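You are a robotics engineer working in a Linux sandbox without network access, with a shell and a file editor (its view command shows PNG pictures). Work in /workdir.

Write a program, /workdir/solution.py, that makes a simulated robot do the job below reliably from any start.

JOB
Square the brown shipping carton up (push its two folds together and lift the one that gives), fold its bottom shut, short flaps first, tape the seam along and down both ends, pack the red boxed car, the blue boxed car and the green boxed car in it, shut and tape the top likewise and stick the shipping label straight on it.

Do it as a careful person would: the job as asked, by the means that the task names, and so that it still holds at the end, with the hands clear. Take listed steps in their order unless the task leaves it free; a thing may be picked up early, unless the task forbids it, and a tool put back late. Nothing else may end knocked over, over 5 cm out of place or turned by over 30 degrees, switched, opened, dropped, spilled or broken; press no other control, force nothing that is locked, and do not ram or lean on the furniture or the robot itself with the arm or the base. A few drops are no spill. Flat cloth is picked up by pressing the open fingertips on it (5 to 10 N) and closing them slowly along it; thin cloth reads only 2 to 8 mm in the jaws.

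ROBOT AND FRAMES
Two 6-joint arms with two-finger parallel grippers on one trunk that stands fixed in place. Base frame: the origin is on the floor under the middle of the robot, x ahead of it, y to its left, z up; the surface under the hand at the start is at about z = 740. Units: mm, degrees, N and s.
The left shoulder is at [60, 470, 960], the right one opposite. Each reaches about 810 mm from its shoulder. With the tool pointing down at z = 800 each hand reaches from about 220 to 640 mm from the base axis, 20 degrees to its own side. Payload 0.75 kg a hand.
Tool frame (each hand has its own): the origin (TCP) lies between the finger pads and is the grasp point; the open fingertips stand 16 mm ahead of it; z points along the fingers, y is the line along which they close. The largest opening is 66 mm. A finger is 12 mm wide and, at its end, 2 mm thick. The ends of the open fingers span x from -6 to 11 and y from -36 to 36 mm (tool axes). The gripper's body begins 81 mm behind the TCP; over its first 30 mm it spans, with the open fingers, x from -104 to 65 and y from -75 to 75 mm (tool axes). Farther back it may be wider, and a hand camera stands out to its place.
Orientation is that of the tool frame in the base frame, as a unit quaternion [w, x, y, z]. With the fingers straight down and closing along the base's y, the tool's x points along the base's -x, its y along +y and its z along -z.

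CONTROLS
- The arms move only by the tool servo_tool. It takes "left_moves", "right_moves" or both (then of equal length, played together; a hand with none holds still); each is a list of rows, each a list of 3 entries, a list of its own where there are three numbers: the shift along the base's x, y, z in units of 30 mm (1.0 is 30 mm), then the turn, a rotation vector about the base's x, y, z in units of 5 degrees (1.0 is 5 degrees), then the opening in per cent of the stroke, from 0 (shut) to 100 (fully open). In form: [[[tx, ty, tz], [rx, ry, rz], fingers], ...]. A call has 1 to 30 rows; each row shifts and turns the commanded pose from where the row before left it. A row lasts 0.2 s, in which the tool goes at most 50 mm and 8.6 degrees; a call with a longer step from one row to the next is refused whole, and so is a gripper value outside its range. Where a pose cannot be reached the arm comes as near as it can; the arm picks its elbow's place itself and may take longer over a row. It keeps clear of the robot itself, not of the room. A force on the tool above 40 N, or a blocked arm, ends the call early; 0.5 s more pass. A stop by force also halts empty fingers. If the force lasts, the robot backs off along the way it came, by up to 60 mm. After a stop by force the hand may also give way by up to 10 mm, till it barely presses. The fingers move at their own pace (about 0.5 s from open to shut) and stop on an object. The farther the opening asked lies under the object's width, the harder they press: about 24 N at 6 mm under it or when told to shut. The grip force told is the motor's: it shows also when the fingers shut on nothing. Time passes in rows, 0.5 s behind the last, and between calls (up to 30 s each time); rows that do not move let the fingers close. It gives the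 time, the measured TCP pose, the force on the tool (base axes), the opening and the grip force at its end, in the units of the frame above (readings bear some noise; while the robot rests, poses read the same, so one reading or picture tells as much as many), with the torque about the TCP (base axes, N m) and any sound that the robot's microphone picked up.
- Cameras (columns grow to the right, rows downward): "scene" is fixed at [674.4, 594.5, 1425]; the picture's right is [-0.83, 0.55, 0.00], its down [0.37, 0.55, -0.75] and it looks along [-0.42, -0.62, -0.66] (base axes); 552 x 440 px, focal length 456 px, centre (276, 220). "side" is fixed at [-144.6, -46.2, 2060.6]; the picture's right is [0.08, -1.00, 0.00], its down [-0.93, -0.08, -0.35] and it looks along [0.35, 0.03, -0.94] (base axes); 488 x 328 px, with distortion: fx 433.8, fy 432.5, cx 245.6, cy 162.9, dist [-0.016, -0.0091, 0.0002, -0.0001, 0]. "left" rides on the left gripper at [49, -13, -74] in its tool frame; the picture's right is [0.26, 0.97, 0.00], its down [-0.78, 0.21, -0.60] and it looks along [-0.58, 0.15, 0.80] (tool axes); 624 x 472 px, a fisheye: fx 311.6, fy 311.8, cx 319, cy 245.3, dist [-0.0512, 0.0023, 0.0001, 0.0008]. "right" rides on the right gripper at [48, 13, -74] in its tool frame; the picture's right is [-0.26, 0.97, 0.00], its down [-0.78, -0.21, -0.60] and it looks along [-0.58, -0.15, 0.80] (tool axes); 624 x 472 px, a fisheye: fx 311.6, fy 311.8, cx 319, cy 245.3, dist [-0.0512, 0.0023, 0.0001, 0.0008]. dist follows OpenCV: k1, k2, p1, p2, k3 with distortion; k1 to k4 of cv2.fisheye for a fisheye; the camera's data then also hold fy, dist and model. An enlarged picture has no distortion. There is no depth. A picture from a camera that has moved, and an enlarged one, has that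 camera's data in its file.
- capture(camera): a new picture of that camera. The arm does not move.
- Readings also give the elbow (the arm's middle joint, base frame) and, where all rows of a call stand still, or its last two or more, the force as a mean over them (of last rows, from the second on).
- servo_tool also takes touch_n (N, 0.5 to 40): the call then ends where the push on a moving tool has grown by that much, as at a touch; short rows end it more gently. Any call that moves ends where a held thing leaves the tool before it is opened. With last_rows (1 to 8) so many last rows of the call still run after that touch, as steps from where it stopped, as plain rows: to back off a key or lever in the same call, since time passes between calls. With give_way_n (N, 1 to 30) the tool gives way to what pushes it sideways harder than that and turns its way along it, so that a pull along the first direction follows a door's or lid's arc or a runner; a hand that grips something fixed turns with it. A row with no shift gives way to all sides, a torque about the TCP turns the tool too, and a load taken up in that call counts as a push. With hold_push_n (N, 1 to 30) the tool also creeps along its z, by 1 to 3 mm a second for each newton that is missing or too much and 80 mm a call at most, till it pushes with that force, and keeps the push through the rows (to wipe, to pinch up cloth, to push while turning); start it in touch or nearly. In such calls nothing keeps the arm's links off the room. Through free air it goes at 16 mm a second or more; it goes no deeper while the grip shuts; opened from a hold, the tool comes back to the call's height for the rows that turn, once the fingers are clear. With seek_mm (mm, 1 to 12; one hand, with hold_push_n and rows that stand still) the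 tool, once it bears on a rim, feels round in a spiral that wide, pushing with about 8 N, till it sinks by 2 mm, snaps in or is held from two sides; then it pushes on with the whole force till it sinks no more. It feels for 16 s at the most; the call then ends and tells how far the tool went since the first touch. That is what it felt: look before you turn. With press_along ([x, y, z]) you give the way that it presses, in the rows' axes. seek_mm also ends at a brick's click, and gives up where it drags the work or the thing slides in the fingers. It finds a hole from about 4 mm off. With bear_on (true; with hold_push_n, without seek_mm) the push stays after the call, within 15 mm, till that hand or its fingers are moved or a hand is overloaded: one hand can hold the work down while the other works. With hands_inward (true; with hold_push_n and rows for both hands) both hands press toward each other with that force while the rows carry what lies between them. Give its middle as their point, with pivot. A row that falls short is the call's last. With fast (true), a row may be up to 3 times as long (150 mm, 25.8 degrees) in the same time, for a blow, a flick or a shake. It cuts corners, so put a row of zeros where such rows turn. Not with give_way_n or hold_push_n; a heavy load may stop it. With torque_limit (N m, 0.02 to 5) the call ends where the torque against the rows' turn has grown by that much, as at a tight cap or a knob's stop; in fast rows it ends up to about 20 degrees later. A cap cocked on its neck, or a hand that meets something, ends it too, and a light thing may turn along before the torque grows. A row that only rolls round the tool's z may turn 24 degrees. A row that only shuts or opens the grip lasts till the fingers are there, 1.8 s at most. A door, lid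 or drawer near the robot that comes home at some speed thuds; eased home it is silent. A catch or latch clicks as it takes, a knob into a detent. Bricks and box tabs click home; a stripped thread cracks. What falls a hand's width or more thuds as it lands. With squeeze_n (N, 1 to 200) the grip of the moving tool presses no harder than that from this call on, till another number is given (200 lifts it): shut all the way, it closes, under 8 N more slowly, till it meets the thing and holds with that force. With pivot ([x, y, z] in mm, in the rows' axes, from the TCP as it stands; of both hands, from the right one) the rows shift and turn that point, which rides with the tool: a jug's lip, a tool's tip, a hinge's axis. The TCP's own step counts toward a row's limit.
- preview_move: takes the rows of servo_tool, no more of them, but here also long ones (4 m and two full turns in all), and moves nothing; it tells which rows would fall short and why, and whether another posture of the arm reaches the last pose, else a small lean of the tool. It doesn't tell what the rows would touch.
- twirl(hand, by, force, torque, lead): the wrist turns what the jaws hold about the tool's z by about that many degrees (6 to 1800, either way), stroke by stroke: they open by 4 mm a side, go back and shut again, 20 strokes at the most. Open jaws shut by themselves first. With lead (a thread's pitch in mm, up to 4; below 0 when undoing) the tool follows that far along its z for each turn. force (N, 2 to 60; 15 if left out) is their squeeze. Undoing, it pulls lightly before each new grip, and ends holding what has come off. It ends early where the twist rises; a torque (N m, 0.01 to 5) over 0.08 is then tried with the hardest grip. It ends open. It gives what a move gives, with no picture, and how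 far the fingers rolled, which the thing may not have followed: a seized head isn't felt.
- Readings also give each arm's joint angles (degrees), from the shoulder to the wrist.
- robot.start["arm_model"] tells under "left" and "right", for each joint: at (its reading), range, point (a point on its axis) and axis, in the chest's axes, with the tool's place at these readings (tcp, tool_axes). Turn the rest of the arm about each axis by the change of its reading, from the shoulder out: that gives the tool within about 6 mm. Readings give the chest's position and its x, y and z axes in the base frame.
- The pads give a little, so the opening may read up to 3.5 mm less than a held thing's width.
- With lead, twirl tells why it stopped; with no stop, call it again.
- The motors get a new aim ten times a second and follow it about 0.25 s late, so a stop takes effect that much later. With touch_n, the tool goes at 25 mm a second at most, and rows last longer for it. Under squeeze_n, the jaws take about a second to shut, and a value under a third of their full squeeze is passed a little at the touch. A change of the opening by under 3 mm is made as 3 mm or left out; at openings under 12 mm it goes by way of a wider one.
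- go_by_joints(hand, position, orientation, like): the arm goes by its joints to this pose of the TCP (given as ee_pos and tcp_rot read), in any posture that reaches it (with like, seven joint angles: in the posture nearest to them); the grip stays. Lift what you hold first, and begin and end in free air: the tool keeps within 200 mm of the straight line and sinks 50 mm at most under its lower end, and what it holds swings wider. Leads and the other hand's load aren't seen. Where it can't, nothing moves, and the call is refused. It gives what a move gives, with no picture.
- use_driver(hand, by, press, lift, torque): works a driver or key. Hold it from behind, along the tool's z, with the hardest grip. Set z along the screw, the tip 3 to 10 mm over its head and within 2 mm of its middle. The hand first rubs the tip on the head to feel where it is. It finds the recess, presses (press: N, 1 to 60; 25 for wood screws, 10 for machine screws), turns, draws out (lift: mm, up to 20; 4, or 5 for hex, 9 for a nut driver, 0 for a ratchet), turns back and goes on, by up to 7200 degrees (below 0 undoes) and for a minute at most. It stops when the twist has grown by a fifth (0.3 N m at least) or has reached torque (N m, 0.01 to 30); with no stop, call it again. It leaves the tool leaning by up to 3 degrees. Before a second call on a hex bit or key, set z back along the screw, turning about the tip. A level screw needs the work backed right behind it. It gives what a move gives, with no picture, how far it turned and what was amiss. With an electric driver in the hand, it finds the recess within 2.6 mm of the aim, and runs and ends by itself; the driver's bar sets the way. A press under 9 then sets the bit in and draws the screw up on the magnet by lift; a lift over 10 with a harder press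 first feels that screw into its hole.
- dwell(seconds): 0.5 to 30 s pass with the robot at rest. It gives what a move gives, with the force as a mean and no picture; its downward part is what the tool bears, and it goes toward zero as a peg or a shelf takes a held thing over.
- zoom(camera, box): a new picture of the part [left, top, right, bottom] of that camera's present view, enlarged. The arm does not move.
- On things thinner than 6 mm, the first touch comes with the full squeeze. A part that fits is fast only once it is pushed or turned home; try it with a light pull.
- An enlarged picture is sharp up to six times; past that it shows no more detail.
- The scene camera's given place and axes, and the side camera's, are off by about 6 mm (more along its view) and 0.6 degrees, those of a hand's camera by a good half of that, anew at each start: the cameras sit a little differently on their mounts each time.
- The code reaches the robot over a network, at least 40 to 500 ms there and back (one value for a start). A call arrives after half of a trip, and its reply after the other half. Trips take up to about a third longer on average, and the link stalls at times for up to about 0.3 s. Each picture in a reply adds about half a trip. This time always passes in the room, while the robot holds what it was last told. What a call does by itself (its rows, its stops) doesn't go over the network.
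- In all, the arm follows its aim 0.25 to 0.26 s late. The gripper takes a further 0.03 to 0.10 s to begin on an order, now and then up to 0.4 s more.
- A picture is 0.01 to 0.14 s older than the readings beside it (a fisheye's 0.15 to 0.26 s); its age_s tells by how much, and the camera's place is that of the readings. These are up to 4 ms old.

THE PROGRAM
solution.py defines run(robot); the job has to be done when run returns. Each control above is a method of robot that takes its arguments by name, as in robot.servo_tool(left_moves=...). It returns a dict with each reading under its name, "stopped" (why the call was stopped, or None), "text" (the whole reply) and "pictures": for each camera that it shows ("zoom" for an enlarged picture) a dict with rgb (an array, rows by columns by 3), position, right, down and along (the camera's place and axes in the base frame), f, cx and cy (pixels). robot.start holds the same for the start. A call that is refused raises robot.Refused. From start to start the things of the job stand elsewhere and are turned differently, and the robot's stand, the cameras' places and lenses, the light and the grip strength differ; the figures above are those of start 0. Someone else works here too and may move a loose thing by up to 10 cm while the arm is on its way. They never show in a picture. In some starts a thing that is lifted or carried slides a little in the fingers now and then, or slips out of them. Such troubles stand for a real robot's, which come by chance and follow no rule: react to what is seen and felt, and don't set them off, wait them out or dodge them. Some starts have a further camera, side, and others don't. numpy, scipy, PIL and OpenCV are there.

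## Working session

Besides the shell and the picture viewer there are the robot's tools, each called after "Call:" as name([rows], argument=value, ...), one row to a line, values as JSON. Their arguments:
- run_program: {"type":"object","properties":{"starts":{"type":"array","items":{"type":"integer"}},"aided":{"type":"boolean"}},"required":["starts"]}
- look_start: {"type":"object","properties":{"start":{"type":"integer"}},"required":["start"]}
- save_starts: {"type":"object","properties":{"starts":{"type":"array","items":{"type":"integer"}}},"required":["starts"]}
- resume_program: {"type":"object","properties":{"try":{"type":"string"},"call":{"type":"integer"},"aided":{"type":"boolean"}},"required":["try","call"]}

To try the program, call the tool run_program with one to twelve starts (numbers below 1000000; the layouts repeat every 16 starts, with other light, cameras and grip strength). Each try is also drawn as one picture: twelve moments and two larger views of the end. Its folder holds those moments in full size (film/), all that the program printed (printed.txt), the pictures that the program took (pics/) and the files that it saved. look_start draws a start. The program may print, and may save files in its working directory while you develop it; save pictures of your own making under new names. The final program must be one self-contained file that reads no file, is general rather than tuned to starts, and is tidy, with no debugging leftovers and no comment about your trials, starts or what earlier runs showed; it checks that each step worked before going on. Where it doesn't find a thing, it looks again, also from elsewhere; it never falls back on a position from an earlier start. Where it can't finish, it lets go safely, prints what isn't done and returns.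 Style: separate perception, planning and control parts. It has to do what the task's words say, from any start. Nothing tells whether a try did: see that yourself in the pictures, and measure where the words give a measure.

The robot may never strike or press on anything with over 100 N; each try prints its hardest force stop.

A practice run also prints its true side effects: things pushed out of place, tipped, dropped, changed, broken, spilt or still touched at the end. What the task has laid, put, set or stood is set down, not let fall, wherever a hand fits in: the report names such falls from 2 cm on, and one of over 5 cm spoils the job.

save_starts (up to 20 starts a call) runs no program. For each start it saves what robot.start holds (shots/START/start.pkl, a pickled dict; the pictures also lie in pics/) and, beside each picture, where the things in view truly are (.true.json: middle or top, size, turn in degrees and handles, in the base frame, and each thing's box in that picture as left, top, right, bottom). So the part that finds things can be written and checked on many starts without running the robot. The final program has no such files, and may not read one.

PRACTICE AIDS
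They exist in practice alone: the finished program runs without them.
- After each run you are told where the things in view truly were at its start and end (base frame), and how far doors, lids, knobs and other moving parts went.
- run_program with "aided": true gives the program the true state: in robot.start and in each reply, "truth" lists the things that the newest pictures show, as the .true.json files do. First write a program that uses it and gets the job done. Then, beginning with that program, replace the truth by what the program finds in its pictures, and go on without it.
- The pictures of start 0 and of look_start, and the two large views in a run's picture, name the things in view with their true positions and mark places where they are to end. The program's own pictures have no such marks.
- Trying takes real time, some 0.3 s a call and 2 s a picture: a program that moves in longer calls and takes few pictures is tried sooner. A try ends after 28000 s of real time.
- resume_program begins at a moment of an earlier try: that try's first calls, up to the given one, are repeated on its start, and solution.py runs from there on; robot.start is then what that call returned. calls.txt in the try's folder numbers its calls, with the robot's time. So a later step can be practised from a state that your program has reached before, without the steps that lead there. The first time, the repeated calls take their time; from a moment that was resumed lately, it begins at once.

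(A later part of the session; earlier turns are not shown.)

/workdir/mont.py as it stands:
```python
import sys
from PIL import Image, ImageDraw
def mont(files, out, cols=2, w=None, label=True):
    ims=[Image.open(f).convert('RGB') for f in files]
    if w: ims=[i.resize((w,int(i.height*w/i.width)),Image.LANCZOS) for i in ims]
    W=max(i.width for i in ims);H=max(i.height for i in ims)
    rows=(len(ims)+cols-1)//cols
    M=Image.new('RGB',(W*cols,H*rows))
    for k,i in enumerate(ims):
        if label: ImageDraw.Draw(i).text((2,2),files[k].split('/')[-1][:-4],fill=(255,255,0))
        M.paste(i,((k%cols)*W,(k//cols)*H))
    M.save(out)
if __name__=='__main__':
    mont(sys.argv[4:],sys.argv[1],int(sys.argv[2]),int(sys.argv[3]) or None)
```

```bash
cd /workdir && ls && ls src exp && wc -l src/*.py && cat mk.sh show.sh dry.py
```

```text
H.pkl
__pycache__
cal1.py
cal2.py
cal3.py
dry.py
exp
fr.py
fr2.py
fr3.py
lay.py
m.png
mk.sh
mont.py
pics
runs
shots
show.sh
solution.py
src
start0
t1.py
t2.py
t3.py
tl.py
exp:
e1.py
e10.py
e11.py
e12.py
e13.py
e14.py
e15.py
e16.py
e17.py
e18.py
e19.py
e2.py
e20.py
e21.py
e22.py
e23.py
e24.py
e25.py
e26.py
e27.py
e28.py
e29.py
e3.py
e30.py
e31.py
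e32.py
e33.py
e34.py
e35.py
e36.py
e37.py
e38.py
e39.py
e4.py
e40.py
e41.py
e42.py
e43.py
e44.py
e45.py
e5.py
e6.py
e7.py
e8.py
e9.py
fo.py
p1.py
sq.py

src:
a_geom.py
b_cam.py
c_perc.py
dev.py
f_space.py
g_post.py
h_fold.py
i_turn.py
k_ctrl.py
p_job.py
  235 src/a_geom.py
   65 src/b_cam.py
  194 src/c_perc.py
  145 src/dev.py
  137 src/f_space.py
   46 src/g_post.py
   40 src/h_fold.py
   65 src/i_turn.py
  264 src/k_ctrl.py
   37 src/p_job.py
 1228 total
#!/bin/bash
cat src/[a-z]_*.py src/dev.py "$@" > solution.py && python3 -m py_compile solution.py
#!/bin/bash
d=$(ls -d runs/* | tail -1); echo $d; cut -c1-${3:-260} $d/log.txt; grep -A12 Traceback $d/printed.txt | tail -8
rm -f m.png; ls $d/f[0-9]*.png >/dev/null 2>&1 && python3 mont.py m.png ${1:-4} ${2:-480} $d/f[0-9]*.png
exit 0
"""kinematic dry run of solution.py's run() from a stored state: catches crashes and unreachable poses"""
import sys,os,pickle,numpy as np,traceback
os.makedirs('/tmp/dry',exist_ok=True); src=open('/workdir/solution.py').read(); os.chdir('/tmp/dry')
if os.path.exists('states.pkl'): os.remove('states.pkl')
G={}; exec(src,G); Pose=G['Pose']
class Mock:
    class Refused(Exception): pass
    def __init__(s): s.t=0; s.rig=None
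    def reply(s):
        r={'stopped':None,'text':'','clock':round(s.t,1)}
        for k,a in s.rig.arms.items():
            T=G['arm_chain'](k,a.posture)[2]
            r.update({k+'_ee_pos':T.p,k+'_tcp_rot':G['to_quat'](T.R),k+'_joint angles':np.insert(a.posture,2,0),k+'_ft_force':[0,0,0],k+'_moment':[0,0,0],k+'_opening':a.grip,k+'_finger_force':0})
        return r
    def servo_tool(s,**k):
        s.t+=.7+.2*len(k.get('left_moves',k.get('right_moves')))
        for n,a in s.rig.arms.items():
            q=a.posture; m=min(G['joint_margin'](q),q[2]-20,abs(q[4])-6); room=s.rig.room(n,('carton',)); g=room.gaps(q)
            if n+'_moves' in k and (m<2 or g.min()<3): print('  WARN t=%.0f'%s.t,n,q.round(),(room.names+['arm'])[g.argmin()],round(g.min()))
        return s.reply()
    def dwell(s,**k): return s.reply()
    def go_by_joints(s,hand,like,**k): s.rig.arms[hand].posture=np.delete(like,2); return s.reply()
    def capture(s,**k): return {'truth':list(s.rig.robot.truth.values())}
m=Mock()
real=G['mkrig']
def mk(robot,ck=None,call=None):
    z={'stopped':None,'text':'','clock':0,'pictures':{}}
    for k in('left','right'): z.update({k+'_ee_pos':[300,0,1000],k+'_tcp_rot':[0,0,1,0],k+'_joint angles':[0]*7,k+'_ft_force':[0,0,0],k+'_opening':66})
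    robot.start=z; rig=real(robot,ck,call); m.rig=rig; rig.note(m.reply()); return rig
G['mkrig']=mk
for f in('film','snap','zoomh','angles','tg'): G[f]=lambda *a,**k:None
G['log']=(lambda *a:print(*a)) if len(sys.argv)>1 else (lambda *a: print(*a) if str(a[0]).startswith(('tight','plan')) else None)
try: G['run'](m); print('dry ok',round(m.t),'s')
except Exception: print(''.join(traceback.format_exc().splitlines(True)[-7:]))
```

```bash
cd /workdir && cat src/a_geom.py src/b_cam.py
```

```text
import numpy as np
import cv2
from scipy.spatial.transform import Rotation
from scipy.optimize import least_squares
from scipy.spatial.distance import cdist
from scipy import ndimage

# ---------------------------------------------------------------- geometry

EX, EY, EZ = np.eye(3)


def vec(*values):
    return np.array(values, float)


def unit(v):
    v = np.asarray(v, float)
    return v / np.linalg.norm(v)


def turn(axis, degrees):
    return Rotation.from_rotvec(unit(axis) * np.radians(degrees)).as_matrix()


def from_rotvec(degrees):
    return Rotation.from_rotvec(np.radians(degrees)).as_matrix()


def to_rotvec(R):
    return np.degrees(Rotation.from_matrix(R).as_rotvec())


def from_quat(q):
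    return Rotation.from_quat([q[1], q[2], q[3], q[0]]).as_matrix()


def to_quat(R):
    x, y, z, w = Rotation.from_matrix(R).as_quat()
    return [float(w), float(x), float(y), float(z)]


def wrap(degrees, period=360.0):
    return (degrees + period / 2) % period - period / 2


def heading(degrees):
    a = np.radians(degrees)
    return vec(np.cos(a), np.sin(a), 0.0)


def yaw_of(v):
    return float(np.degrees(np.arctan2(v[1], v[0])))


def axes_zy(z, y):
    """Tool axes with the fingers along z, closing as nearly as possible along y."""
    z = unit(z)
    x = unit(np.cross(y, z))
    return np.column_stack([x, np.cross(z, x), z])


def axes_zx(z, x):
    """Tool axes with the fingers along z and the camera side as nearly as possible along x."""
    return axes_zy(z, np.cross(z, x))


class Pose:
    """A rigid frame: origin p (mm) and axes R."""

    def __init__(self, p=(0, 0, 0), R=None):
        self.p = np.array(p, float)
        self.R = np.eye(3) if R is None else np.array(R, float)

    def __matmul__(self, other):
        return Pose(self.p + self.R @ other.p, self.R @ other.R)

    def inv(self):
        return Pose(-self.R.T @ self.p, self.R.T)

    def at(self, *local):
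        """Base coordinates of a point, or of an array of points, given in this frame."""
        local = np.asarray(local[0] if len(local) == 1 else local, float)
        return local @ self.R.T + self.p

    def local(self, points):
        return (np.asarray(points, float) - self.p) @ self.R

    def shifted(self, *by):
        return Pose(self.p + np.asarray(by[0] if len(by) == 1 else by, float), self.R)

    def advanced(self, mm):
        return self.shifted(self.z * mm)

    def turned(self, axis, degrees, about=None):
        about = self.p if about is None else np.asarray(about, float)
        R = turn(axis, degrees)
        return Pose(about + R @ (self.p - about), R @ self.R)

    def toward(self, other, share):
        return Pose(self.p + share * (other.p - self.p),
                    from_rotvec(share * to_rotvec(other.R @ self.R.T)) @ self.R)

    def gap(self, other):
        """Distance (mm) and angle (degrees) to another pose."""
        return (float(np.linalg.norm(other.p - self.p)),
                float(np.linalg.norm(to_rotvec(other.R @ self.R.T))))

    x = property(lambda self: self.R[:, 0])
    y = property(lambda self: self.R[:, 1])
    z = property(lambda self: self.R[:, 2])


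# ---------------------------------------------------------------- arm kinematics

SIDES = ("left", "right")
SIDE = {"left": -1.0, "right": 1.0}
UPPER_ARM, UPPER_BEND, FOREARM, HAND = 305.9, 11.31, 300.0, 199.7
FINGERTIP = vec(3, 0, 17)
WRIST_BENT = 9.0
JOINT_LOW = vec(-175, -104, 2, -175, -105, -175)
JOINT_HIGH = vec(175, 70, 178, 175, 126, 175)


def shoulder(side):
    return vec(60, -470 * SIDE[side], 960)


def rot_y(degrees):
    c, s = np.cos(np.radians(degrees)), np.sin(np.radians(degrees))
    return np.array([[c, 0, s], [0, 1, 0], [-s, 0, c]])


def rot_z(degrees):
    c, s = np.cos(np.radians(degrees)), np.sin(np.radians(degrees))
    return np.array([[c, -s, 0], [s, c, 0], [0, 0, 1]])


def arm_chain(side, q):
    """Elbow, wrist and tool pose for six joint angles."""
    s = SIDE[side]
    base = rot_z(s * q[0])
    elbow = shoulder(side) + base @ rot_y(q[1] + UPPER_BEND)[:, 2] * UPPER_ARM
    fore = base @ rot_y(q[1] + q[2])
    wrist = elbow + fore[:, 2] * FOREARM
    R = fore @ rot_z(s * q[3]) @ rot_y(q[4]) @ rot_z(s * q[5])
    return elbow, wrist, Pose(wrist + R[:, 2] * HAND, R)


def arm_solutions(side, pose):
    """Both wrist postures that give a tool pose, joint limits aside; none beyond the reach."""
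    s = SIDE[side]
    w = pose.p - pose.z * HAND - shoulder(side)
    reach = np.linalg.norm(w)
    cos_bend = (reach ** 2 - UPPER_ARM ** 2 - FOREARM ** 2) / (2 * UPPER_ARM * FOREARM)
    if abs(cos_bend) >= 1:
        return []
    bend = np.arccos(cos_bend)
    lean = np.arctan2(np.hypot(w[0], w[1]), w[2]) - np.arctan2(
        FOREARM * np.sin(bend), UPPER_ARM + FOREARM * np.cos(bend))
    q0, q1, q2 = yaw_of(w), np.degrees(lean) - UPPER_BEND, np.degrees(bend) + UPPER_BEND
    M = (rot_z(q0) @ rot_y(q1 + q2)).T @ pose.R
    q4 = np.degrees(np.arccos(np.clip(M[2, 2], -1, 1)))
    q3 = np.degrees(np.arctan2(M[1, 2], M[0, 2]))
    q5 = np.degrees(np.arctan2(M[2, 1], -M[2, 0]))
    return [vec(s * q0, q1, q2, s * q3, q4, s * q5),
            vec(s * q0, q1, q2, wrap(s * q3 + 180), -q4, wrap(s * q5 + 180))]


def joint_axes(side, q):
    """Each joint's axis and a point on it; also the tool's pose."""
    elbow, wrist, tool = arm_chain(side, q)
    s, root = SIDE[side], shoulder(side)
    base = rot_z(s * q[0])
    fore = base @ rot_y(q[1] + q[2])
    axes = np.array([s * EZ, base[:, 1], base[:, 1], s * fore[:, 2], fore @ rot_z(s * q[3])[:, 1], s * tool.z])
    return axes, np.array([root, root, elbow, wrist, wrist, wrist]), tool


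def levers(side, q, point):
    """Torque on each joint (N m) for each newton along x, y and z at a point of the tool."""
    axes, pivots, tool = joint_axes(side, q)
    return np.cross(axes, tool.at(point) - pivots) / 1000


def own_weight(side, q):
    """What the arm's weight puts on each joint (N m)."""
    axes, pivots, tool = joint_axes(side, q)
    root, elbow, wrist = pivots[1:4]
    masses = [(0.8, root + 0.7 * (elbow - root), 1), (0.75, elbow + 0.6 * (wrist - elbow), 2),
              (0.75, tool.at(-8, 0, -115), 5)]
    return sum(np.cross(axes, centre - pivots)[:, 2] * -9.81 * kg * (np.arange(6) <= last)
               for kg, centre, last in masses) / 1000


def joint_margin(q):
    return float(min((q - JOINT_LOW).min(), (JOINT_HIGH - q).min()))


def nearest_joints(side, pose, joints):
    solutions = arm_solutions(side, pose)
    if not solutions:
        return None
    return min(solutions, key=lambda q: np.abs(wrap(q - joints)).sum())


def nudge(values):
    """A small rigid motion from three shifts (mm) and three turns (degrees)."""
    return Pose(values[:3], from_rotvec(values[3:6]))


class ArmErrors:
    """How an arm truly differs from its readings: joint zeros, camera mount and foot."""

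    SPREAD = vec(1.5, .5, .5, 2, 3, 2.5, 3, 3, 3, .35, .35, .35, 3, 3, 2, .25, .25)

    def __init__(self, side, values=None):
        self.side = side
        self.values = np.zeros(len(self.SPREAD)) if values is None else np.array(values)
        self.zeros = self.values[:6]
        self.mount = nudge(self.values[6:12])
        foot = Pose(shoulder(side))
        self.foot = foot @ nudge(np.append(self.values[12:], 0.0)) @ foot.inv()

    def tool(self, joints):
        """The true tool pose at these joint readings."""
        return self.foot @ arm_chain(self.side, joints + self.zeros)[2]

    def solutions(self, pose):
        """The joint readings at which the tool truly has this pose."""
        return [wrap(q - self.zeros) for q in arm_solutions(self.side, self.foot.inv() @ pose)]

    def joints(self, pose, near):
        solutions = self.solutions(pose)
        return min(solutions, key=lambda q: np.abs(wrap(q - near)).sum()) if solutions else None


# ---------------------------------------------------------------- camera model

class View:
    """A picture with the model of the camera that took it."""

    def __init__(self, picture):
        self.rgb = np.ascontiguousarray(picture["rgb"])
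        R = np.column_stack([picture["right"], picture["down"], picture["along"]])
        self.pose = Pose(picture["position"], Rotation.from_matrix(R).as_matrix())
        self.f = vec(picture["f"], picture.get("fy", picture["f"]))
        self.c = vec(picture["cx"], picture["cy"])
        self.fisheye = picture.get("model") == "fisheye"
        self.dist = np.array(picture.get("dist", np.zeros(5)), float)
        self.size = vec(self.rgb.shape[1], self.rgb.shape[0])

    def _fisheye_radius(self, angle):
        k, a2 = self.dist, angle * angle
        return angle * (1 + a2 * (k[0] + a2 * (k[1] + a2 * (k[2] + a2 * k[3]))))

    def _radial_gain(self, r2):
        return 1 + r2 * (self.dist[0] + r2 * self.dist[1])

    def pixels(self, points, pose=None):
        """Where points of the base frame show, as array indices (column, row)."""
        q = (pose or self.pose).local(points)
        if self.fisheye:
            r = np.maximum(np.hypot(q[..., 0], q[..., 1]), 1e-9)
            xy = q[..., :2] * (self._fisheye_radius(np.arctan2(r, q[..., 2])) / r)[..., None]
        else:
            xy = q[..., :2] / np.maximum(q[..., 2:], 1e-3)
            xy = xy * self._radial_gain(np.minimum((xy ** 2).sum(-1, keepdims=True), 2.0))
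        return xy * self.f + self.c - 0.5

    def rays(self, pixels, pose=None):
        """Unit directions, in the base frame, along which pixels look."""
        xy = (np.asarray(pixels, float) + 0.5 - self.c) / self.f
        if self.fisheye:
            r = np.maximum(np.linalg.norm(xy, axis=-1, keepdims=True), 1e-9)
            angle = r.copy()
            for _ in range(8):
                angle = angle + r - self._fisheye_radius(angle)
            d = np.concatenate([xy / r * np.sin(angle), np.cos(angle)], -1)
        else:
            ideal = xy
            for _ in range(5):
                ideal = xy / self._radial_gain((ideal ** 2).sum(-1, keepdims=True))
            d = np.concatenate([ideal, np.ones_like(xy[..., :1])], -1)
            d /= np.linalg.norm(d, axis=-1, keepdims=True)
        return d @ (pose or self.pose).R.T

    def on_plane(self, pixels, height):
        d = self.rays(pixels)
        return self.pose.p + d * ((height - self.pose.p[2]) / d[..., 2:])

    def inside(self, pixels, margin=2):
        return np.all((pixels >= margin) & (pixels <= self.size - 1 - margin), axis=-1)


def hand_camera(side):
    """A hand camera's nominal pose in its tool's frame."""
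    s = SIDE[side]
    R = np.column_stack([(-0.26 * s, 0.97, 0), (-0.78, -0.21 * s, -0.6), (-0.58, -0.15 * s, 0.8)])
    return Pose((48.5, 13 * s, -74), Rotation.from_matrix(R).as_matrix())
```

```bash
cd /workdir && cat src/c_perc.py
```

```text
# ---------------------------------------------------------------- perception: colours and edges

TABLE = 740.0
LONG, SHORT, TALL = 200.0, 145.0, 106.0
LONG_FLAP, SHORT_FLAP, CARD = 73.0, 70.0, 3.0


def sample(image, pixels):
    """Bilinear look-up of an array of pixels."""
    grid = np.asarray(pixels, np.float32)
    flat = grid if grid.ndim == 3 else grid.reshape(1, -1, 2)
    out = cv2.remap(image, flat[..., 0], flat[..., 1], cv2.INTER_LINEAR, borderMode=cv2.BORDER_REPLICATE)
    return out.reshape(grid.shape[:-1] + image.shape[2:])


def colours(view):
    """Brightness, warmth (red over blue) and redness (red over green) of each pixel."""
    if not hasattr(view, "light"):
        rgb = cv2.GaussianBlur(view.rgb.astype(np.float32), (0, 0), 0.7)
        total = rgb.sum(-1) + 30
        view.light = rgb.mean(-1)
        view.warmth = (rgb[..., 0] - rgb[..., 2]) / total
        view.redness = (rgb[..., 0] - rgb[..., 1]) / total
    return view.light, view.warmth, view.redness


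def card_mask(view):
    light, warmth, redness = colours(view)
    return (warmth > 0.105) & (redness > 0.04) & (redness < 0.8 * warmth) & (light > 30)


def plan_view(view, image, frame, xs, ys):
    """An image resampled onto the x-y plane of a frame (rows along x), and where the camera sees it."""
    X, Y = np.meshgrid(xs, ys, indexing="ij")
    points = frame.at(np.stack([X, Y, 0 * X], -1))
    pixels = view.pixels(points)
    seen = view.inside(pixels) & (view.pose.local(points)[..., 2] > 0)
    return sample(image, pixels), seen


def edge_normals(view, pose, points, tangents, outward):
    """Pixels of edge points and the outward normals of the edges in the picture."""
    pixels = view.pixels(points, pose)
    along = view.pixels(points + tangents, pose) - pixels
    normals = np.stack([along[:, 1], -along[:, 0]], -1)
    normals /= np.maximum(np.linalg.norm(normals, axis=1, keepdims=True), 1e-9)
    sign = ((view.pixels(points + outward, pose) - pixels) * normals).sum(1)
    return pixels, normals * np.where(sign < 0, -1, 1)[:, None]


def find_card_edges(view, pixels, normals, reach):
    """Where card ends against a light ground, searched along the normals."""
    light, warmth, _ = colours(view)
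    steps = np.arange(-reach - 4, reach + 4.01, 0.5)
    probes = pixels[:, None] + normals[:, None] * steps[None, :, None]
    warm, bright = sample(warmth, probes), sample(light, probes)
    fall = (warm[:, 4:-12] - warm[:, 12:-4]) * (bright[:, 16:] > 0.7 * bright[:, :-16])
    rows, best = np.arange(len(pixels)), fall.argmax(1)
    window = warm[rows[:, None], best[:, None] + np.arange(17)]
    level = (window[:, :8].max(1) + window[:, -1]) / 2
    above = window - level[:, None]
    crossing = (above[:, :-1] >= 0) & (above[:, 1:] < 0)
    k = np.where(crossing, np.abs(np.arange(16) - 7.5), 99).argmin(1)
    share = above[rows, k] / np.maximum(above[rows, k] - above[rows, k + 1], 1e-6)
    found = pixels + normals * (steps[best + k] + 0.5 * share)[:, None]
    good = (crossing.any(1) & (fall[rows, best] > 0.04) & (best > 0) & (best < fall.shape[1] - 1)
            & (window[:, :8].max(1) > 0.09) & view.inside(found, 6))
    return found, good


# ---------------------------------------------------------------- perception: the flat carton

def flat_outline():
    """Upper and lower rim points, tangents and normals of the flat carton, in its own frame."""
    left, right, lift = -LONG / 2, LONG / 2 + SHORT, 5.0
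    long_v, short_v = TALL / 2 + LONG_FLAP + 0.4, TALL / 2 + SHORT_FLAP + 0.2
    edges = [((left - 0.4, -48), (left - 0.4, 48), (-1, 0)), ((right + 0.3, -48), (right + 0.3, 48), (1, 0))]
    for s in (-1, 1):
        edges += [((left + 3.1, 58 * s), (left + 3.1, 118 * s), (-1, 0)),
                  ((right - 3.3, 58 * s), (right - 3.3, 118 * s), (1, 0)),
                  ((left + 8, long_v * s), (right - 7, long_v * s), (0, s))]
    rims, tangents, normals = [], [], []
    for a, b, normal in edges:
        a, b = vec(*a), vec(*b)
        for u, v in np.linspace(a, b, int(np.linalg.norm(b - a) / 6) + 1):
            on_end = normal[0] == 0
            upper_v = np.sign(v) * short_v if on_end and u < left + SHORT else v
            lower_v = np.sign(v) * short_v if on_end and u > LONG / 2 else v
            rims.append([(u, upper_v, 9.5 + 3.3 * min(1, (u - left) / SHORT)),
                         (u, lower_v, 0.3 + lift * max(0, (u - LONG / 2) / SHORT))])
            tangents.append(np.append(unit(b - a), 0))
            normals.append((*normal, 0))
    return np.array(rims), np.array(tangents), np.array(normals, float)


FLAT_OUTLINE = flat_outline()


def spot_flat_carton(views):
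    """Rough frame of the flat carton (x across the folds, to the right) and how well it fits, 0 to 1."""
    cell = 5.0
    xs, ys = np.arange(50, 850, cell), np.arange(-500, 500, cell)
    votes = np.zeros((len(xs), len(ys)), np.float32)
    for view in views:
        card = card_mask(view)
        ballot = np.where(card, 1.0, np.where(colours(view)[0] > 100, -1.0, 0.0)).astype(np.float32)
        plan, seen = plan_view(view, ballot, Pose((0, 0, TABLE + 9)), xs, ys)
        votes += plan * seen
    votes = np.clip(votes, -1, 1)
    X, Y = np.meshgrid(*[np.arange(-50, 51) * cell] * 2, indexing="ij")
    best = None
    for yaw in np.arange(-180, 0, 2.0):
        u = np.abs(X * heading(yaw)[0] + Y * heading(yaw)[1]) - (LONG + SHORT) / 2
        v = np.abs(X * heading(yaw + 90)[0] + Y * heading(yaw + 90)[1]) - TALL / 2 - LONG_FLAP
        beyond = np.maximum(u, v)
        kernel = np.where(beyond < 0, 1.0, np.where(beyond < 25, -1.0, 0.0)).astype(np.float32)
        score = cv2.filter2D(votes, -1, kernel / np.abs(kernel).sum(), borderType=cv2.BORDER_CONSTANT)
        i, j = np.unravel_index(score.argmax(), score.shape)
        if best is None or score[i, j] > best[0]:
            best = (float(score[i, j]), vec(xs[i], ys[j], TABLE) - heading(yaw) * SHORT / 2, yaw)
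    return Pose(best[1], rot_z(best[2])), best[0]


def moved_camera(pose, values):
    return Pose(pose.p + values[:3], from_rotvec(values[3:]) @ pose.R)


def sight_flat_carton(view, frame, doubt):
    """The camera's pose in the flat carton's frame, with a weight matrix; None if the outline won't fit."""
    rims, tangents, outward = FLAT_OUTLINE
    camera = frame.inv() @ view.pose
    values = np.zeros(6)
    for reach in [r for r in (45, 25, 12) if r <= 2 * doubt] + [6, 4, 4]:
        pose, scale = moved_camera(camera, values), max(0.5, reach / 6.5)
        pixels, normals = edge_normals(view, pose, rims[:, 0], tangents, outward)
        lower = view.pixels(rims[:, 1], pose)
        outer = ((lower - pixels) * normals).sum(1) > 0
        found, good = find_card_edges(view, np.where(outer[:, None], lower, pixels), normals, reach)
        if good.sum() < 50:
            return None
        points = np.where(outer[:, None], rims[:, 1], rims[:, 0])[good]

        def misfit(x):
            across = ((view.pixels(points, moved_camera(camera, x)) - found[good]) * normals[good]).sum(1)
            return np.append(across, x / vec(30, 30, 30, 10, 10, 10) * scale)

        fit = least_squares(misfit, values, loss="cauchy", f_scale=scale, max_nfev=25)
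        values = fit.x
    close = np.abs(fit.fun[:-6]) < 1.0
    sides = {tuple(n) for n in outward[good][close] if (outward[good][close] == n).all(1).sum() >= 8}
    if close.sum() < 60 or close.mean() < 0.7 or len(sides) < 3:
        return None
    weight = np.linalg.cholesky(fit.jac[:-6].T @ fit.jac[:-6] + 1e-6 * np.eye(6)).T / 3
    return moved_camera(camera, values), weight


def sighting_misfit(sighting, frame, camera):
    seen, weight = sighting
    camera = frame.inv() @ camera
    return weight @ np.append(camera.p - seen.p, to_rotvec(camera.R @ seen.R.T))


def calibrate_arms(shots, frame, errors):
    """Both arms' errors and the carton's frame that explain the sightings; also each one's misfit.

    A shot is (side, joint readings, camera in the tool's frame, sighting)."""
    spread = np.tile(ArmErrors.SPREAD, 2)

    def unpack(x):
        values = (x[3:] * spread).reshape(2, -1)
        return (frame @ nudge(vec(x[0], x[1], 0, 0, 0, x[2])),
                {side: ArmErrors(side, v) for side, v in zip(SIDES, values)})

    def misfit(x):
        carton, arms = unpack(x)
        return np.concatenate([x[3:], x[:3] / 100] + [
            sighting_misfit(sighting, carton, arms[side].tool(joints) @ mount @ arms[side].mount)
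            for side, joints, mount, sighting in shots])

    start = np.concatenate([np.zeros(3)] + [errors[side].values / ArmErrors.SPREAD for side in SIDES])
    fit = least_squares(misfit, start, max_nfev=6)
    fit = least_squares(misfit, fit.x, loss="soft_l1", f_scale=2.0, max_nfev=8)
    return (*unpack(fit.x), np.linalg.norm(fit.fun[len(start):].reshape(-1, 6), axis=1))


def calibrate_fixed_camera(view, frame, sighting):
    """The rigid correction that puts a fixed camera where it sees the carton from."""
    def misfit(x):
        return np.append(sighting_misfit(sighting, frame, moved_camera(view.pose, x)),
                         x / vec(6, 6, 6, .6, .6, .6))

    return moved_camera(view.pose, least_squares(misfit, np.zeros(6)).x) @ view.pose.inv()
```

```bash
cd /workdir && cat src/f_space.py src/g_post.py src/h_fold.py src/i_turn.py
```

```text
# ---------------------------------------------------------------- planning: room and routes

class Box:
    """A block about the origin of a frame."""

    def __init__(self, frame, size):
        self.frame, self.half = frame, np.asarray(size, float) / 2

    @classmethod
    def between(cls, frame, low, high):
        return cls(frame @ Pose(np.add(low, high) / 2), np.subtract(high, low))

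    def balls(self, spacing=22.0):
        """Balls (x, y, z, radius) that fill the block."""
        radius = min(self.half.min(), spacing * 0.7)
        axes = [np.linspace(-h, h, int(np.ceil(2 * h / spacing)) + 1) for h in self.half - radius]
        points = self.frame.at(np.stack(np.meshgrid(*axes), -1).reshape(-1, 3))
        return np.column_stack([points, np.full(len(points), radius)])


FIXTURES = {"table": Box.between(Pose(), (150, -1500, 600), (1500, 1500, TABLE)),
            "robot": Box.between(Pose(), (-400, -700, 700), (172, 700, 846))}


def hand_balls(side, opening):
    """Balls (x, y, z, radius) that make up a hand, in its tool's frame."""
    finger = [(0, 1.2, 15.5, 1.5), (7, 1.2, 15.5, 1.5), (-1, 3, 8, 3.3), (7, 3, 8, 3.3), (-4, 6, -3, 6), (7, 6, -3, 6),
              (-7, 10, -17, 9), (7, 10, -17, 9), (-10, 15, -34, 12), (9, 15, -34, 12), (-15, 18, -56, 13),
              (16, 18, -56, 13)]
    balls = [(x, s * (opening / 2 + y), z, r) for x, y, z, r in finger for s in (-1, 1)]
    balls += [(x, y, -86, 18) for x in (-15, 8) for y in np.linspace(-60, 60, 7)]
    balls += [(-52, 0, -110, 20), (-72, 0, -100, 24), (-84, 0, -108, 24), (28, 10 * SIDE[side], -84, 10),
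              (48.5, 13 * SIDE[side], -74, 14)]
    return np.array(balls + [(0, 0, z, 35) for z in (-120, -147, -174, -198)], float)


def placed(pose, balls):
    return np.column_stack([pose.at(balls[:, :3]), balls[:, 3]])


def arm_balls(side, joints, errors, hand):
    """Balls that make up an arm with its hand, in the base frame."""
    elbow, wrist, tool = arm_chain(side, joints + errors.zeros)
    links = np.concatenate([np.linspace(wrist, elbow, 9)[1:], np.linspace(elbow, shoulder(side), 6)[1:3]])
    return np.concatenate([placed(tool, hand), np.column_stack([links, np.full(len(links), 36.0)])])


class Room:
    """What one arm has to keep clear of: blocks, and the balls of the other arm."""

    def __init__(self, side, errors, hand, boxes, balls=None):
        self.side, self.errors, self.hand, self.balls = side, errors, hand, balls
        self.names = list(boxes)
        self.axes = np.array([box.frame.R for box in boxes.values()])
        self.middles = np.array([box.frame.p for box in boxes.values()])[:, None]
        self.halves = np.array([box.half for box in boxes.values()])[:, None]

    def gaps(self, joints):
        """The least distance to each block and, last, to the other arm."""
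        own = arm_balls(self.side, joints, self.errors, self.hand)
        beyond = np.abs((own[:, :3] - self.middles) @ self.axes) - self.halves
        outside = np.sqrt((np.maximum(beyond, 0) ** 2).sum(-1)) + np.minimum(beyond.max(-1), 0)
        other = np.inf
        if self.balls is not None:
            other = (cdist(own[:, :3], self.balls[:, :3]) - own[:, 3:] - self.balls[:, 3]).min()
        return np.append((outside - own[:, 3]).min(1), other)

    def follow(self, poses, joints):
        """The postures along a row of tool poses; None where a joint's end or the straight wrist is met."""
        postures = []
        for pose in poses:
            following = self.errors.joints(pose, joints)
            if (following is None or joint_margin(following) < 3 or following[2] < 22 or abs(following[4]) < WRIST_BENT
                    or np.abs(following - joints).max() > 45):
                return None
            postures.append(following)
            joints = following
        return postures

    def route(self, start, goal, margin=28.0):
        """Postures that lead from start to goal, as far from all things as margin or the two ends; else None."""
        ends = [(q, self.gaps(q)) for q in (start, goal)]
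        reach = vec(9, 9, 7, 4, 4.5, 2.5)

        def free(q):
            needed = np.min([np.maximum(gaps - 1.5, -8) + 0.2 * max(0, np.linalg.norm((q - end) * reach) - 25)
                             for end, gaps in ends], axis=0)
            return q[2] > 21 and (self.gaps(q) >= np.minimum(margin, needed)).all()

        def joined(a, b):
            count = int(np.linalg.norm((b - a) * reach) / 20) + 2
            shares = np.linspace(0, 1, count)[1:]
            return all(free(a + share * (b - a)) for share in np.append(shares[count // 2::4], shares))

        def raised(q, height):
            return self.errors.joints(self.errors.tool(q).shifted(0, 0, height), q)

        for height in (0, 60, 140):
            path = [start] + [raised(q, height) for q in (start, goal) if height] + [goal]
            if all(q is not None and joint_margin(q) > 2 for q in path[1:-1]) and all(map(joined, path, path[1:])):
                return self.shortened(path, joined)
        return self.shortened(self.searched(start, goal, joined, reach), joined)

    def searched(self, start, goal, joined, reach):
        """Grow a tree of postures from either end till they meet."""
        chance = np.random.default_rng(1)
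        low = np.maximum(np.minimum(start, goal) - vec(35, 45, 45, 60, 50, 50), JOINT_LOW + vec(3, 3, 22, 3, 3, 3))
        high = np.minimum(np.maximum(start, goal) + vec(20, 15, 30, 60, 50, 50), JOINT_HIGH - vec(3, 3, 30, 3, 3, 3))
        trees = [[[start]], [[goal]]]

        def nearest(tree, q):
            return tree[int(np.linalg.norm((np.array([branch[-1] for branch in tree]) - q) * reach, axis=1).argmin())]

        for attempt in range(2500):
            grown, other = trees[attempt % 2], trees[1 - attempt % 2]
            toward = chance.uniform(low, high)
            branch = nearest(grown, toward)
            step = toward - branch[-1]
            q = branch[-1] + step * min(1, chance.uniform(40, 260) / np.linalg.norm(step * reach))
            if joined(branch[-1], q):
                grown.append(branch + [q])
                meeting = nearest(other, q)
                if joined(q, meeting[-1]):
                    return (grown[-1] + meeting[::-1])[::-1 if attempt % 2 else 1]
        return None

    @staticmethod
    def shortened(path, joined):
        if path is None:
            return None
        at, kept = 0, []
        while at < len(path) - 1:
            at = next((k for k in range(len(path) - 1, at + 1, -1) if joined(path[at], path[k])), at + 1)
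            kept.append(path[at])
        return kept


# ---------------------------------------------------------------- planning: postures

DOWN = rot_y(180)
HAND_CORNERS = np.array([(x, y, z) for x in (-104, 65) for y in (-75, 75) for z in (-81, -140)]
                        + [(0, y, 16) for y in (-36, 36)], float)


def rest_joints(side):
    """A posture out of the way, high over the arm's own side."""
    pose = Pose((300, -430 * SIDE[side], 1040), rot_z(15 * SIDE[side]) @ DOWN)
    return arm_solutions(side, pose)[0]


def camera_at(side, eye, target, down):
    """The tool pose that has the hand's camera look from eye at target, the fingers showing toward down."""
    along = unit(target - eye)
    right = unit(np.cross(down, along))
    return Pose(eye, np.column_stack([right, np.cross(along, right), along])) @ hand_camera(side).inv()


def survey_postures(side, carton, count):
    """Postures, as unlike as may be, from which a hand's camera sees the whole flat carton."""
    middle = carton.at(SHORT / 2, 0, 10)
    found = []
    for bearing in range(0, 360, 30):
        for elevation, distance in ((85, 290), (62, 290), (42, 330), (65, 380)):
            eye = middle + distance * turn(heading(bearing - 90), elevation) @ heading(bearing)
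            for roll in range(0, 360, 30):
                pose = camera_at(side, eye, middle, heading(roll) + 0.01 * EZ)
                pose = pose.turned(pose.y, -12, about=eye)
                corners = pose.at(HAND_CORNERS)
                if corners[:, 2].min() < TABLE + 140 or carton.local(corners)[:, 1].max() > 170:
                    continue
                found += [q for q in arm_solutions(side, pose)
                          if joint_margin(q) > 12 and abs(q[3]) < 80 and abs(q[4]) > 15 and q[2] > 40]
    found = np.array(found)
    scaled = found * vec(2, 1.5, 1, 1, 1, 0.5)
    chosen = [int(np.abs(found[:, 3:] - vec(0, 70, 0)).sum(1).argmin())]
    while len(chosen) < count:
        chosen.append(int(np.linalg.norm(scaled[:, None] - scaled[chosen], axis=2).min(1).argmax()))
    tour = chosen[:1]
    while len(tour) < count:
        tour.append(min(set(chosen) - set(tour), key=lambda k: np.abs(found[k] - found[tour[-1]]).max()))
    return found[tour]


# ---------------------------------------------------------------- planning: the standing carton's flaps
#
# The rim is a frame in the middle of the open end, level with the long flaps' creases, x along the seam
# and toward the right hand. A flap's angle is 0 upright and 90 shut.

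RIM_ON_FLAPS, RIM_ON_BOTTOM = TABLE + 179.7, TABLE + 108.5
CAMERA_EDGE, TIP_MIDDLE, BACK_EDGE = vec(9, 0, 17), vec(3.2, 0, 17), vec(-2.5, 0, 17)


def reaching(point, R, nose=TIP_MIDDLE):
    """The tool pose with these axes that has its nose at a point."""
    return Pose(point - R @ nose, R)


class Flap:
    """One flap, by its crease and the level direction that leads out of the carton there."""

    def __init__(self, rim, out, long):
        self.out, self.along = out, np.cross(EZ, out)
        self.crease = rim.p + (out * 74.4 if long else out * 101.9 - 3.8 * EZ)

    def inward(self, angle):
        """The direction in which the flap is pushed."""
        return turn(self.along, -angle) @ -self.out

    def face(self, angle, radius):
        """A point on the outer face."""
        return self.crease + turn(self.along, -angle) @ EZ * radius - 1.9 * self.inward(angle)

    def hand(self, angle, radius, lean, camera_out=False, skew=0.0):
        """The pose in which a hand that leans outward has its fingertips on the flap."""
        R = rot_z(skew) @ axes_zx(turn(self.along, lean) @ -EZ, (EZ - self.out) * (-1 if camera_out else 1))
        rocked = 5.8 * abs(np.sin(np.radians(90 - angle - lean)))
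        return reaching(self.face(angle, radius), R).advanced(-rocked)


def standing_box(rim, flaps=LONG_FLAP):
    return Box.between(rim, (-105, -78, TABLE - rim.p[2]), (105, 78, flaps))


# ---------------------------------------------------------------- planning: turning the carton over
#
# The body is a frame in the middle between the walls, x along the seam and z toward the open end.

HALF_BODY = vec(103.75, 76.25, 55.2)
OPEN_END = 126.4
BODY_CORNERS = np.array([(x, y, z) for x in (-HALF_BODY[0], HALF_BODY[0]) for y in (-HALF_BODY[1], HALF_BODY[1])
                         for z in (-HALF_BODY[2], OPEN_END)])


def set_on_table(body, height=0.0):
    return body.shifted(0, 0, TABLE + height - body.at(BODY_CORNERS)[:, 2].min())


def body_box(body):
    return Box.between(body, BODY_CORNERS[0], BODY_CORNERS[-1])


class QuarterTurn:
    """Both hands press the long walls at one spot and roll the carton over by a right angle."""

    def __init__(self, body, spot, goal, lean):
        self.body, self.spot, self.goal, self.lean = body, spot, goal, lean
        self.camera = goal.R.T @ -EZ
        self.facing = {"left": np.sign(body.y[1]), "right": -np.sign(body.y[1])}

    def carton(self, share, height):
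        """The body part of the way round, so high over the table."""
        R = self.body.toward(self.goal, share).R
        spot = (1 - share) * self.body.at(self.spot) + share * self.goal.at(self.spot)
        return set_on_table(Pose(spot - R @ self.spot, R), height)

    def inward(self, side, share):
        return -self.facing[side] * self.carton(share, 0).y

    def hand(self, side, share, height=0.0, gap=0.0):
        body, inward = self.carton(share, height), self.inward(side, share)
        lean = self.lean * max(0.0, 4 * share - 3)
        R = axes_zx(turn(np.cross(EZ, inward), lean) @ inward, body.R @ self.camera)
        return reaching(body.at(self.spot) - inward * (HALF_BODY[1] + gap + 0.1 * lean), R)

    def path(self, side):
        """From touching the walls to just before the carton is set down."""
        return [self.hand(side, share, 20) for share in np.linspace(0, 1, 7)]


def quarter_turns(body, station, sense):
    """The two turns that take the carton from standing on its flaps to standing on its bottom at the station."""
    axis = station.y * np.sign(station.y @ body.y)
    down = np.column_stack([np.cross(axis, -EZ), axis, -EZ])
    middle, upright = (set_on_table(Pose(station.p, turn(station.y, sense * angle) @ down)) for angle in (90, 180))
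    along = 45 * np.sign(middle.x[2])
    return QuarterTurn(body, vec(along, 0, -21), middle, 0), QuarterTurn(middle, vec(along, 0, 37), upright, 12)


# ---------------------------------------------------------------- planning: the tape gun
#
# The gun's frame lies on the outer face of its side plate, x along the handle toward the roller and z along the roller.

def gun_boxes(gun):
    return {"gun handle": Box.between(gun, (-158, -12, 0), (-20, 12, 45)),
            "gun roll": Box.between(gun, (-21, -30, 0), (89, 80, 58)),
            "gun nose": Box.between(gun, (80, -50, 0), (152, 15, 58))}
```

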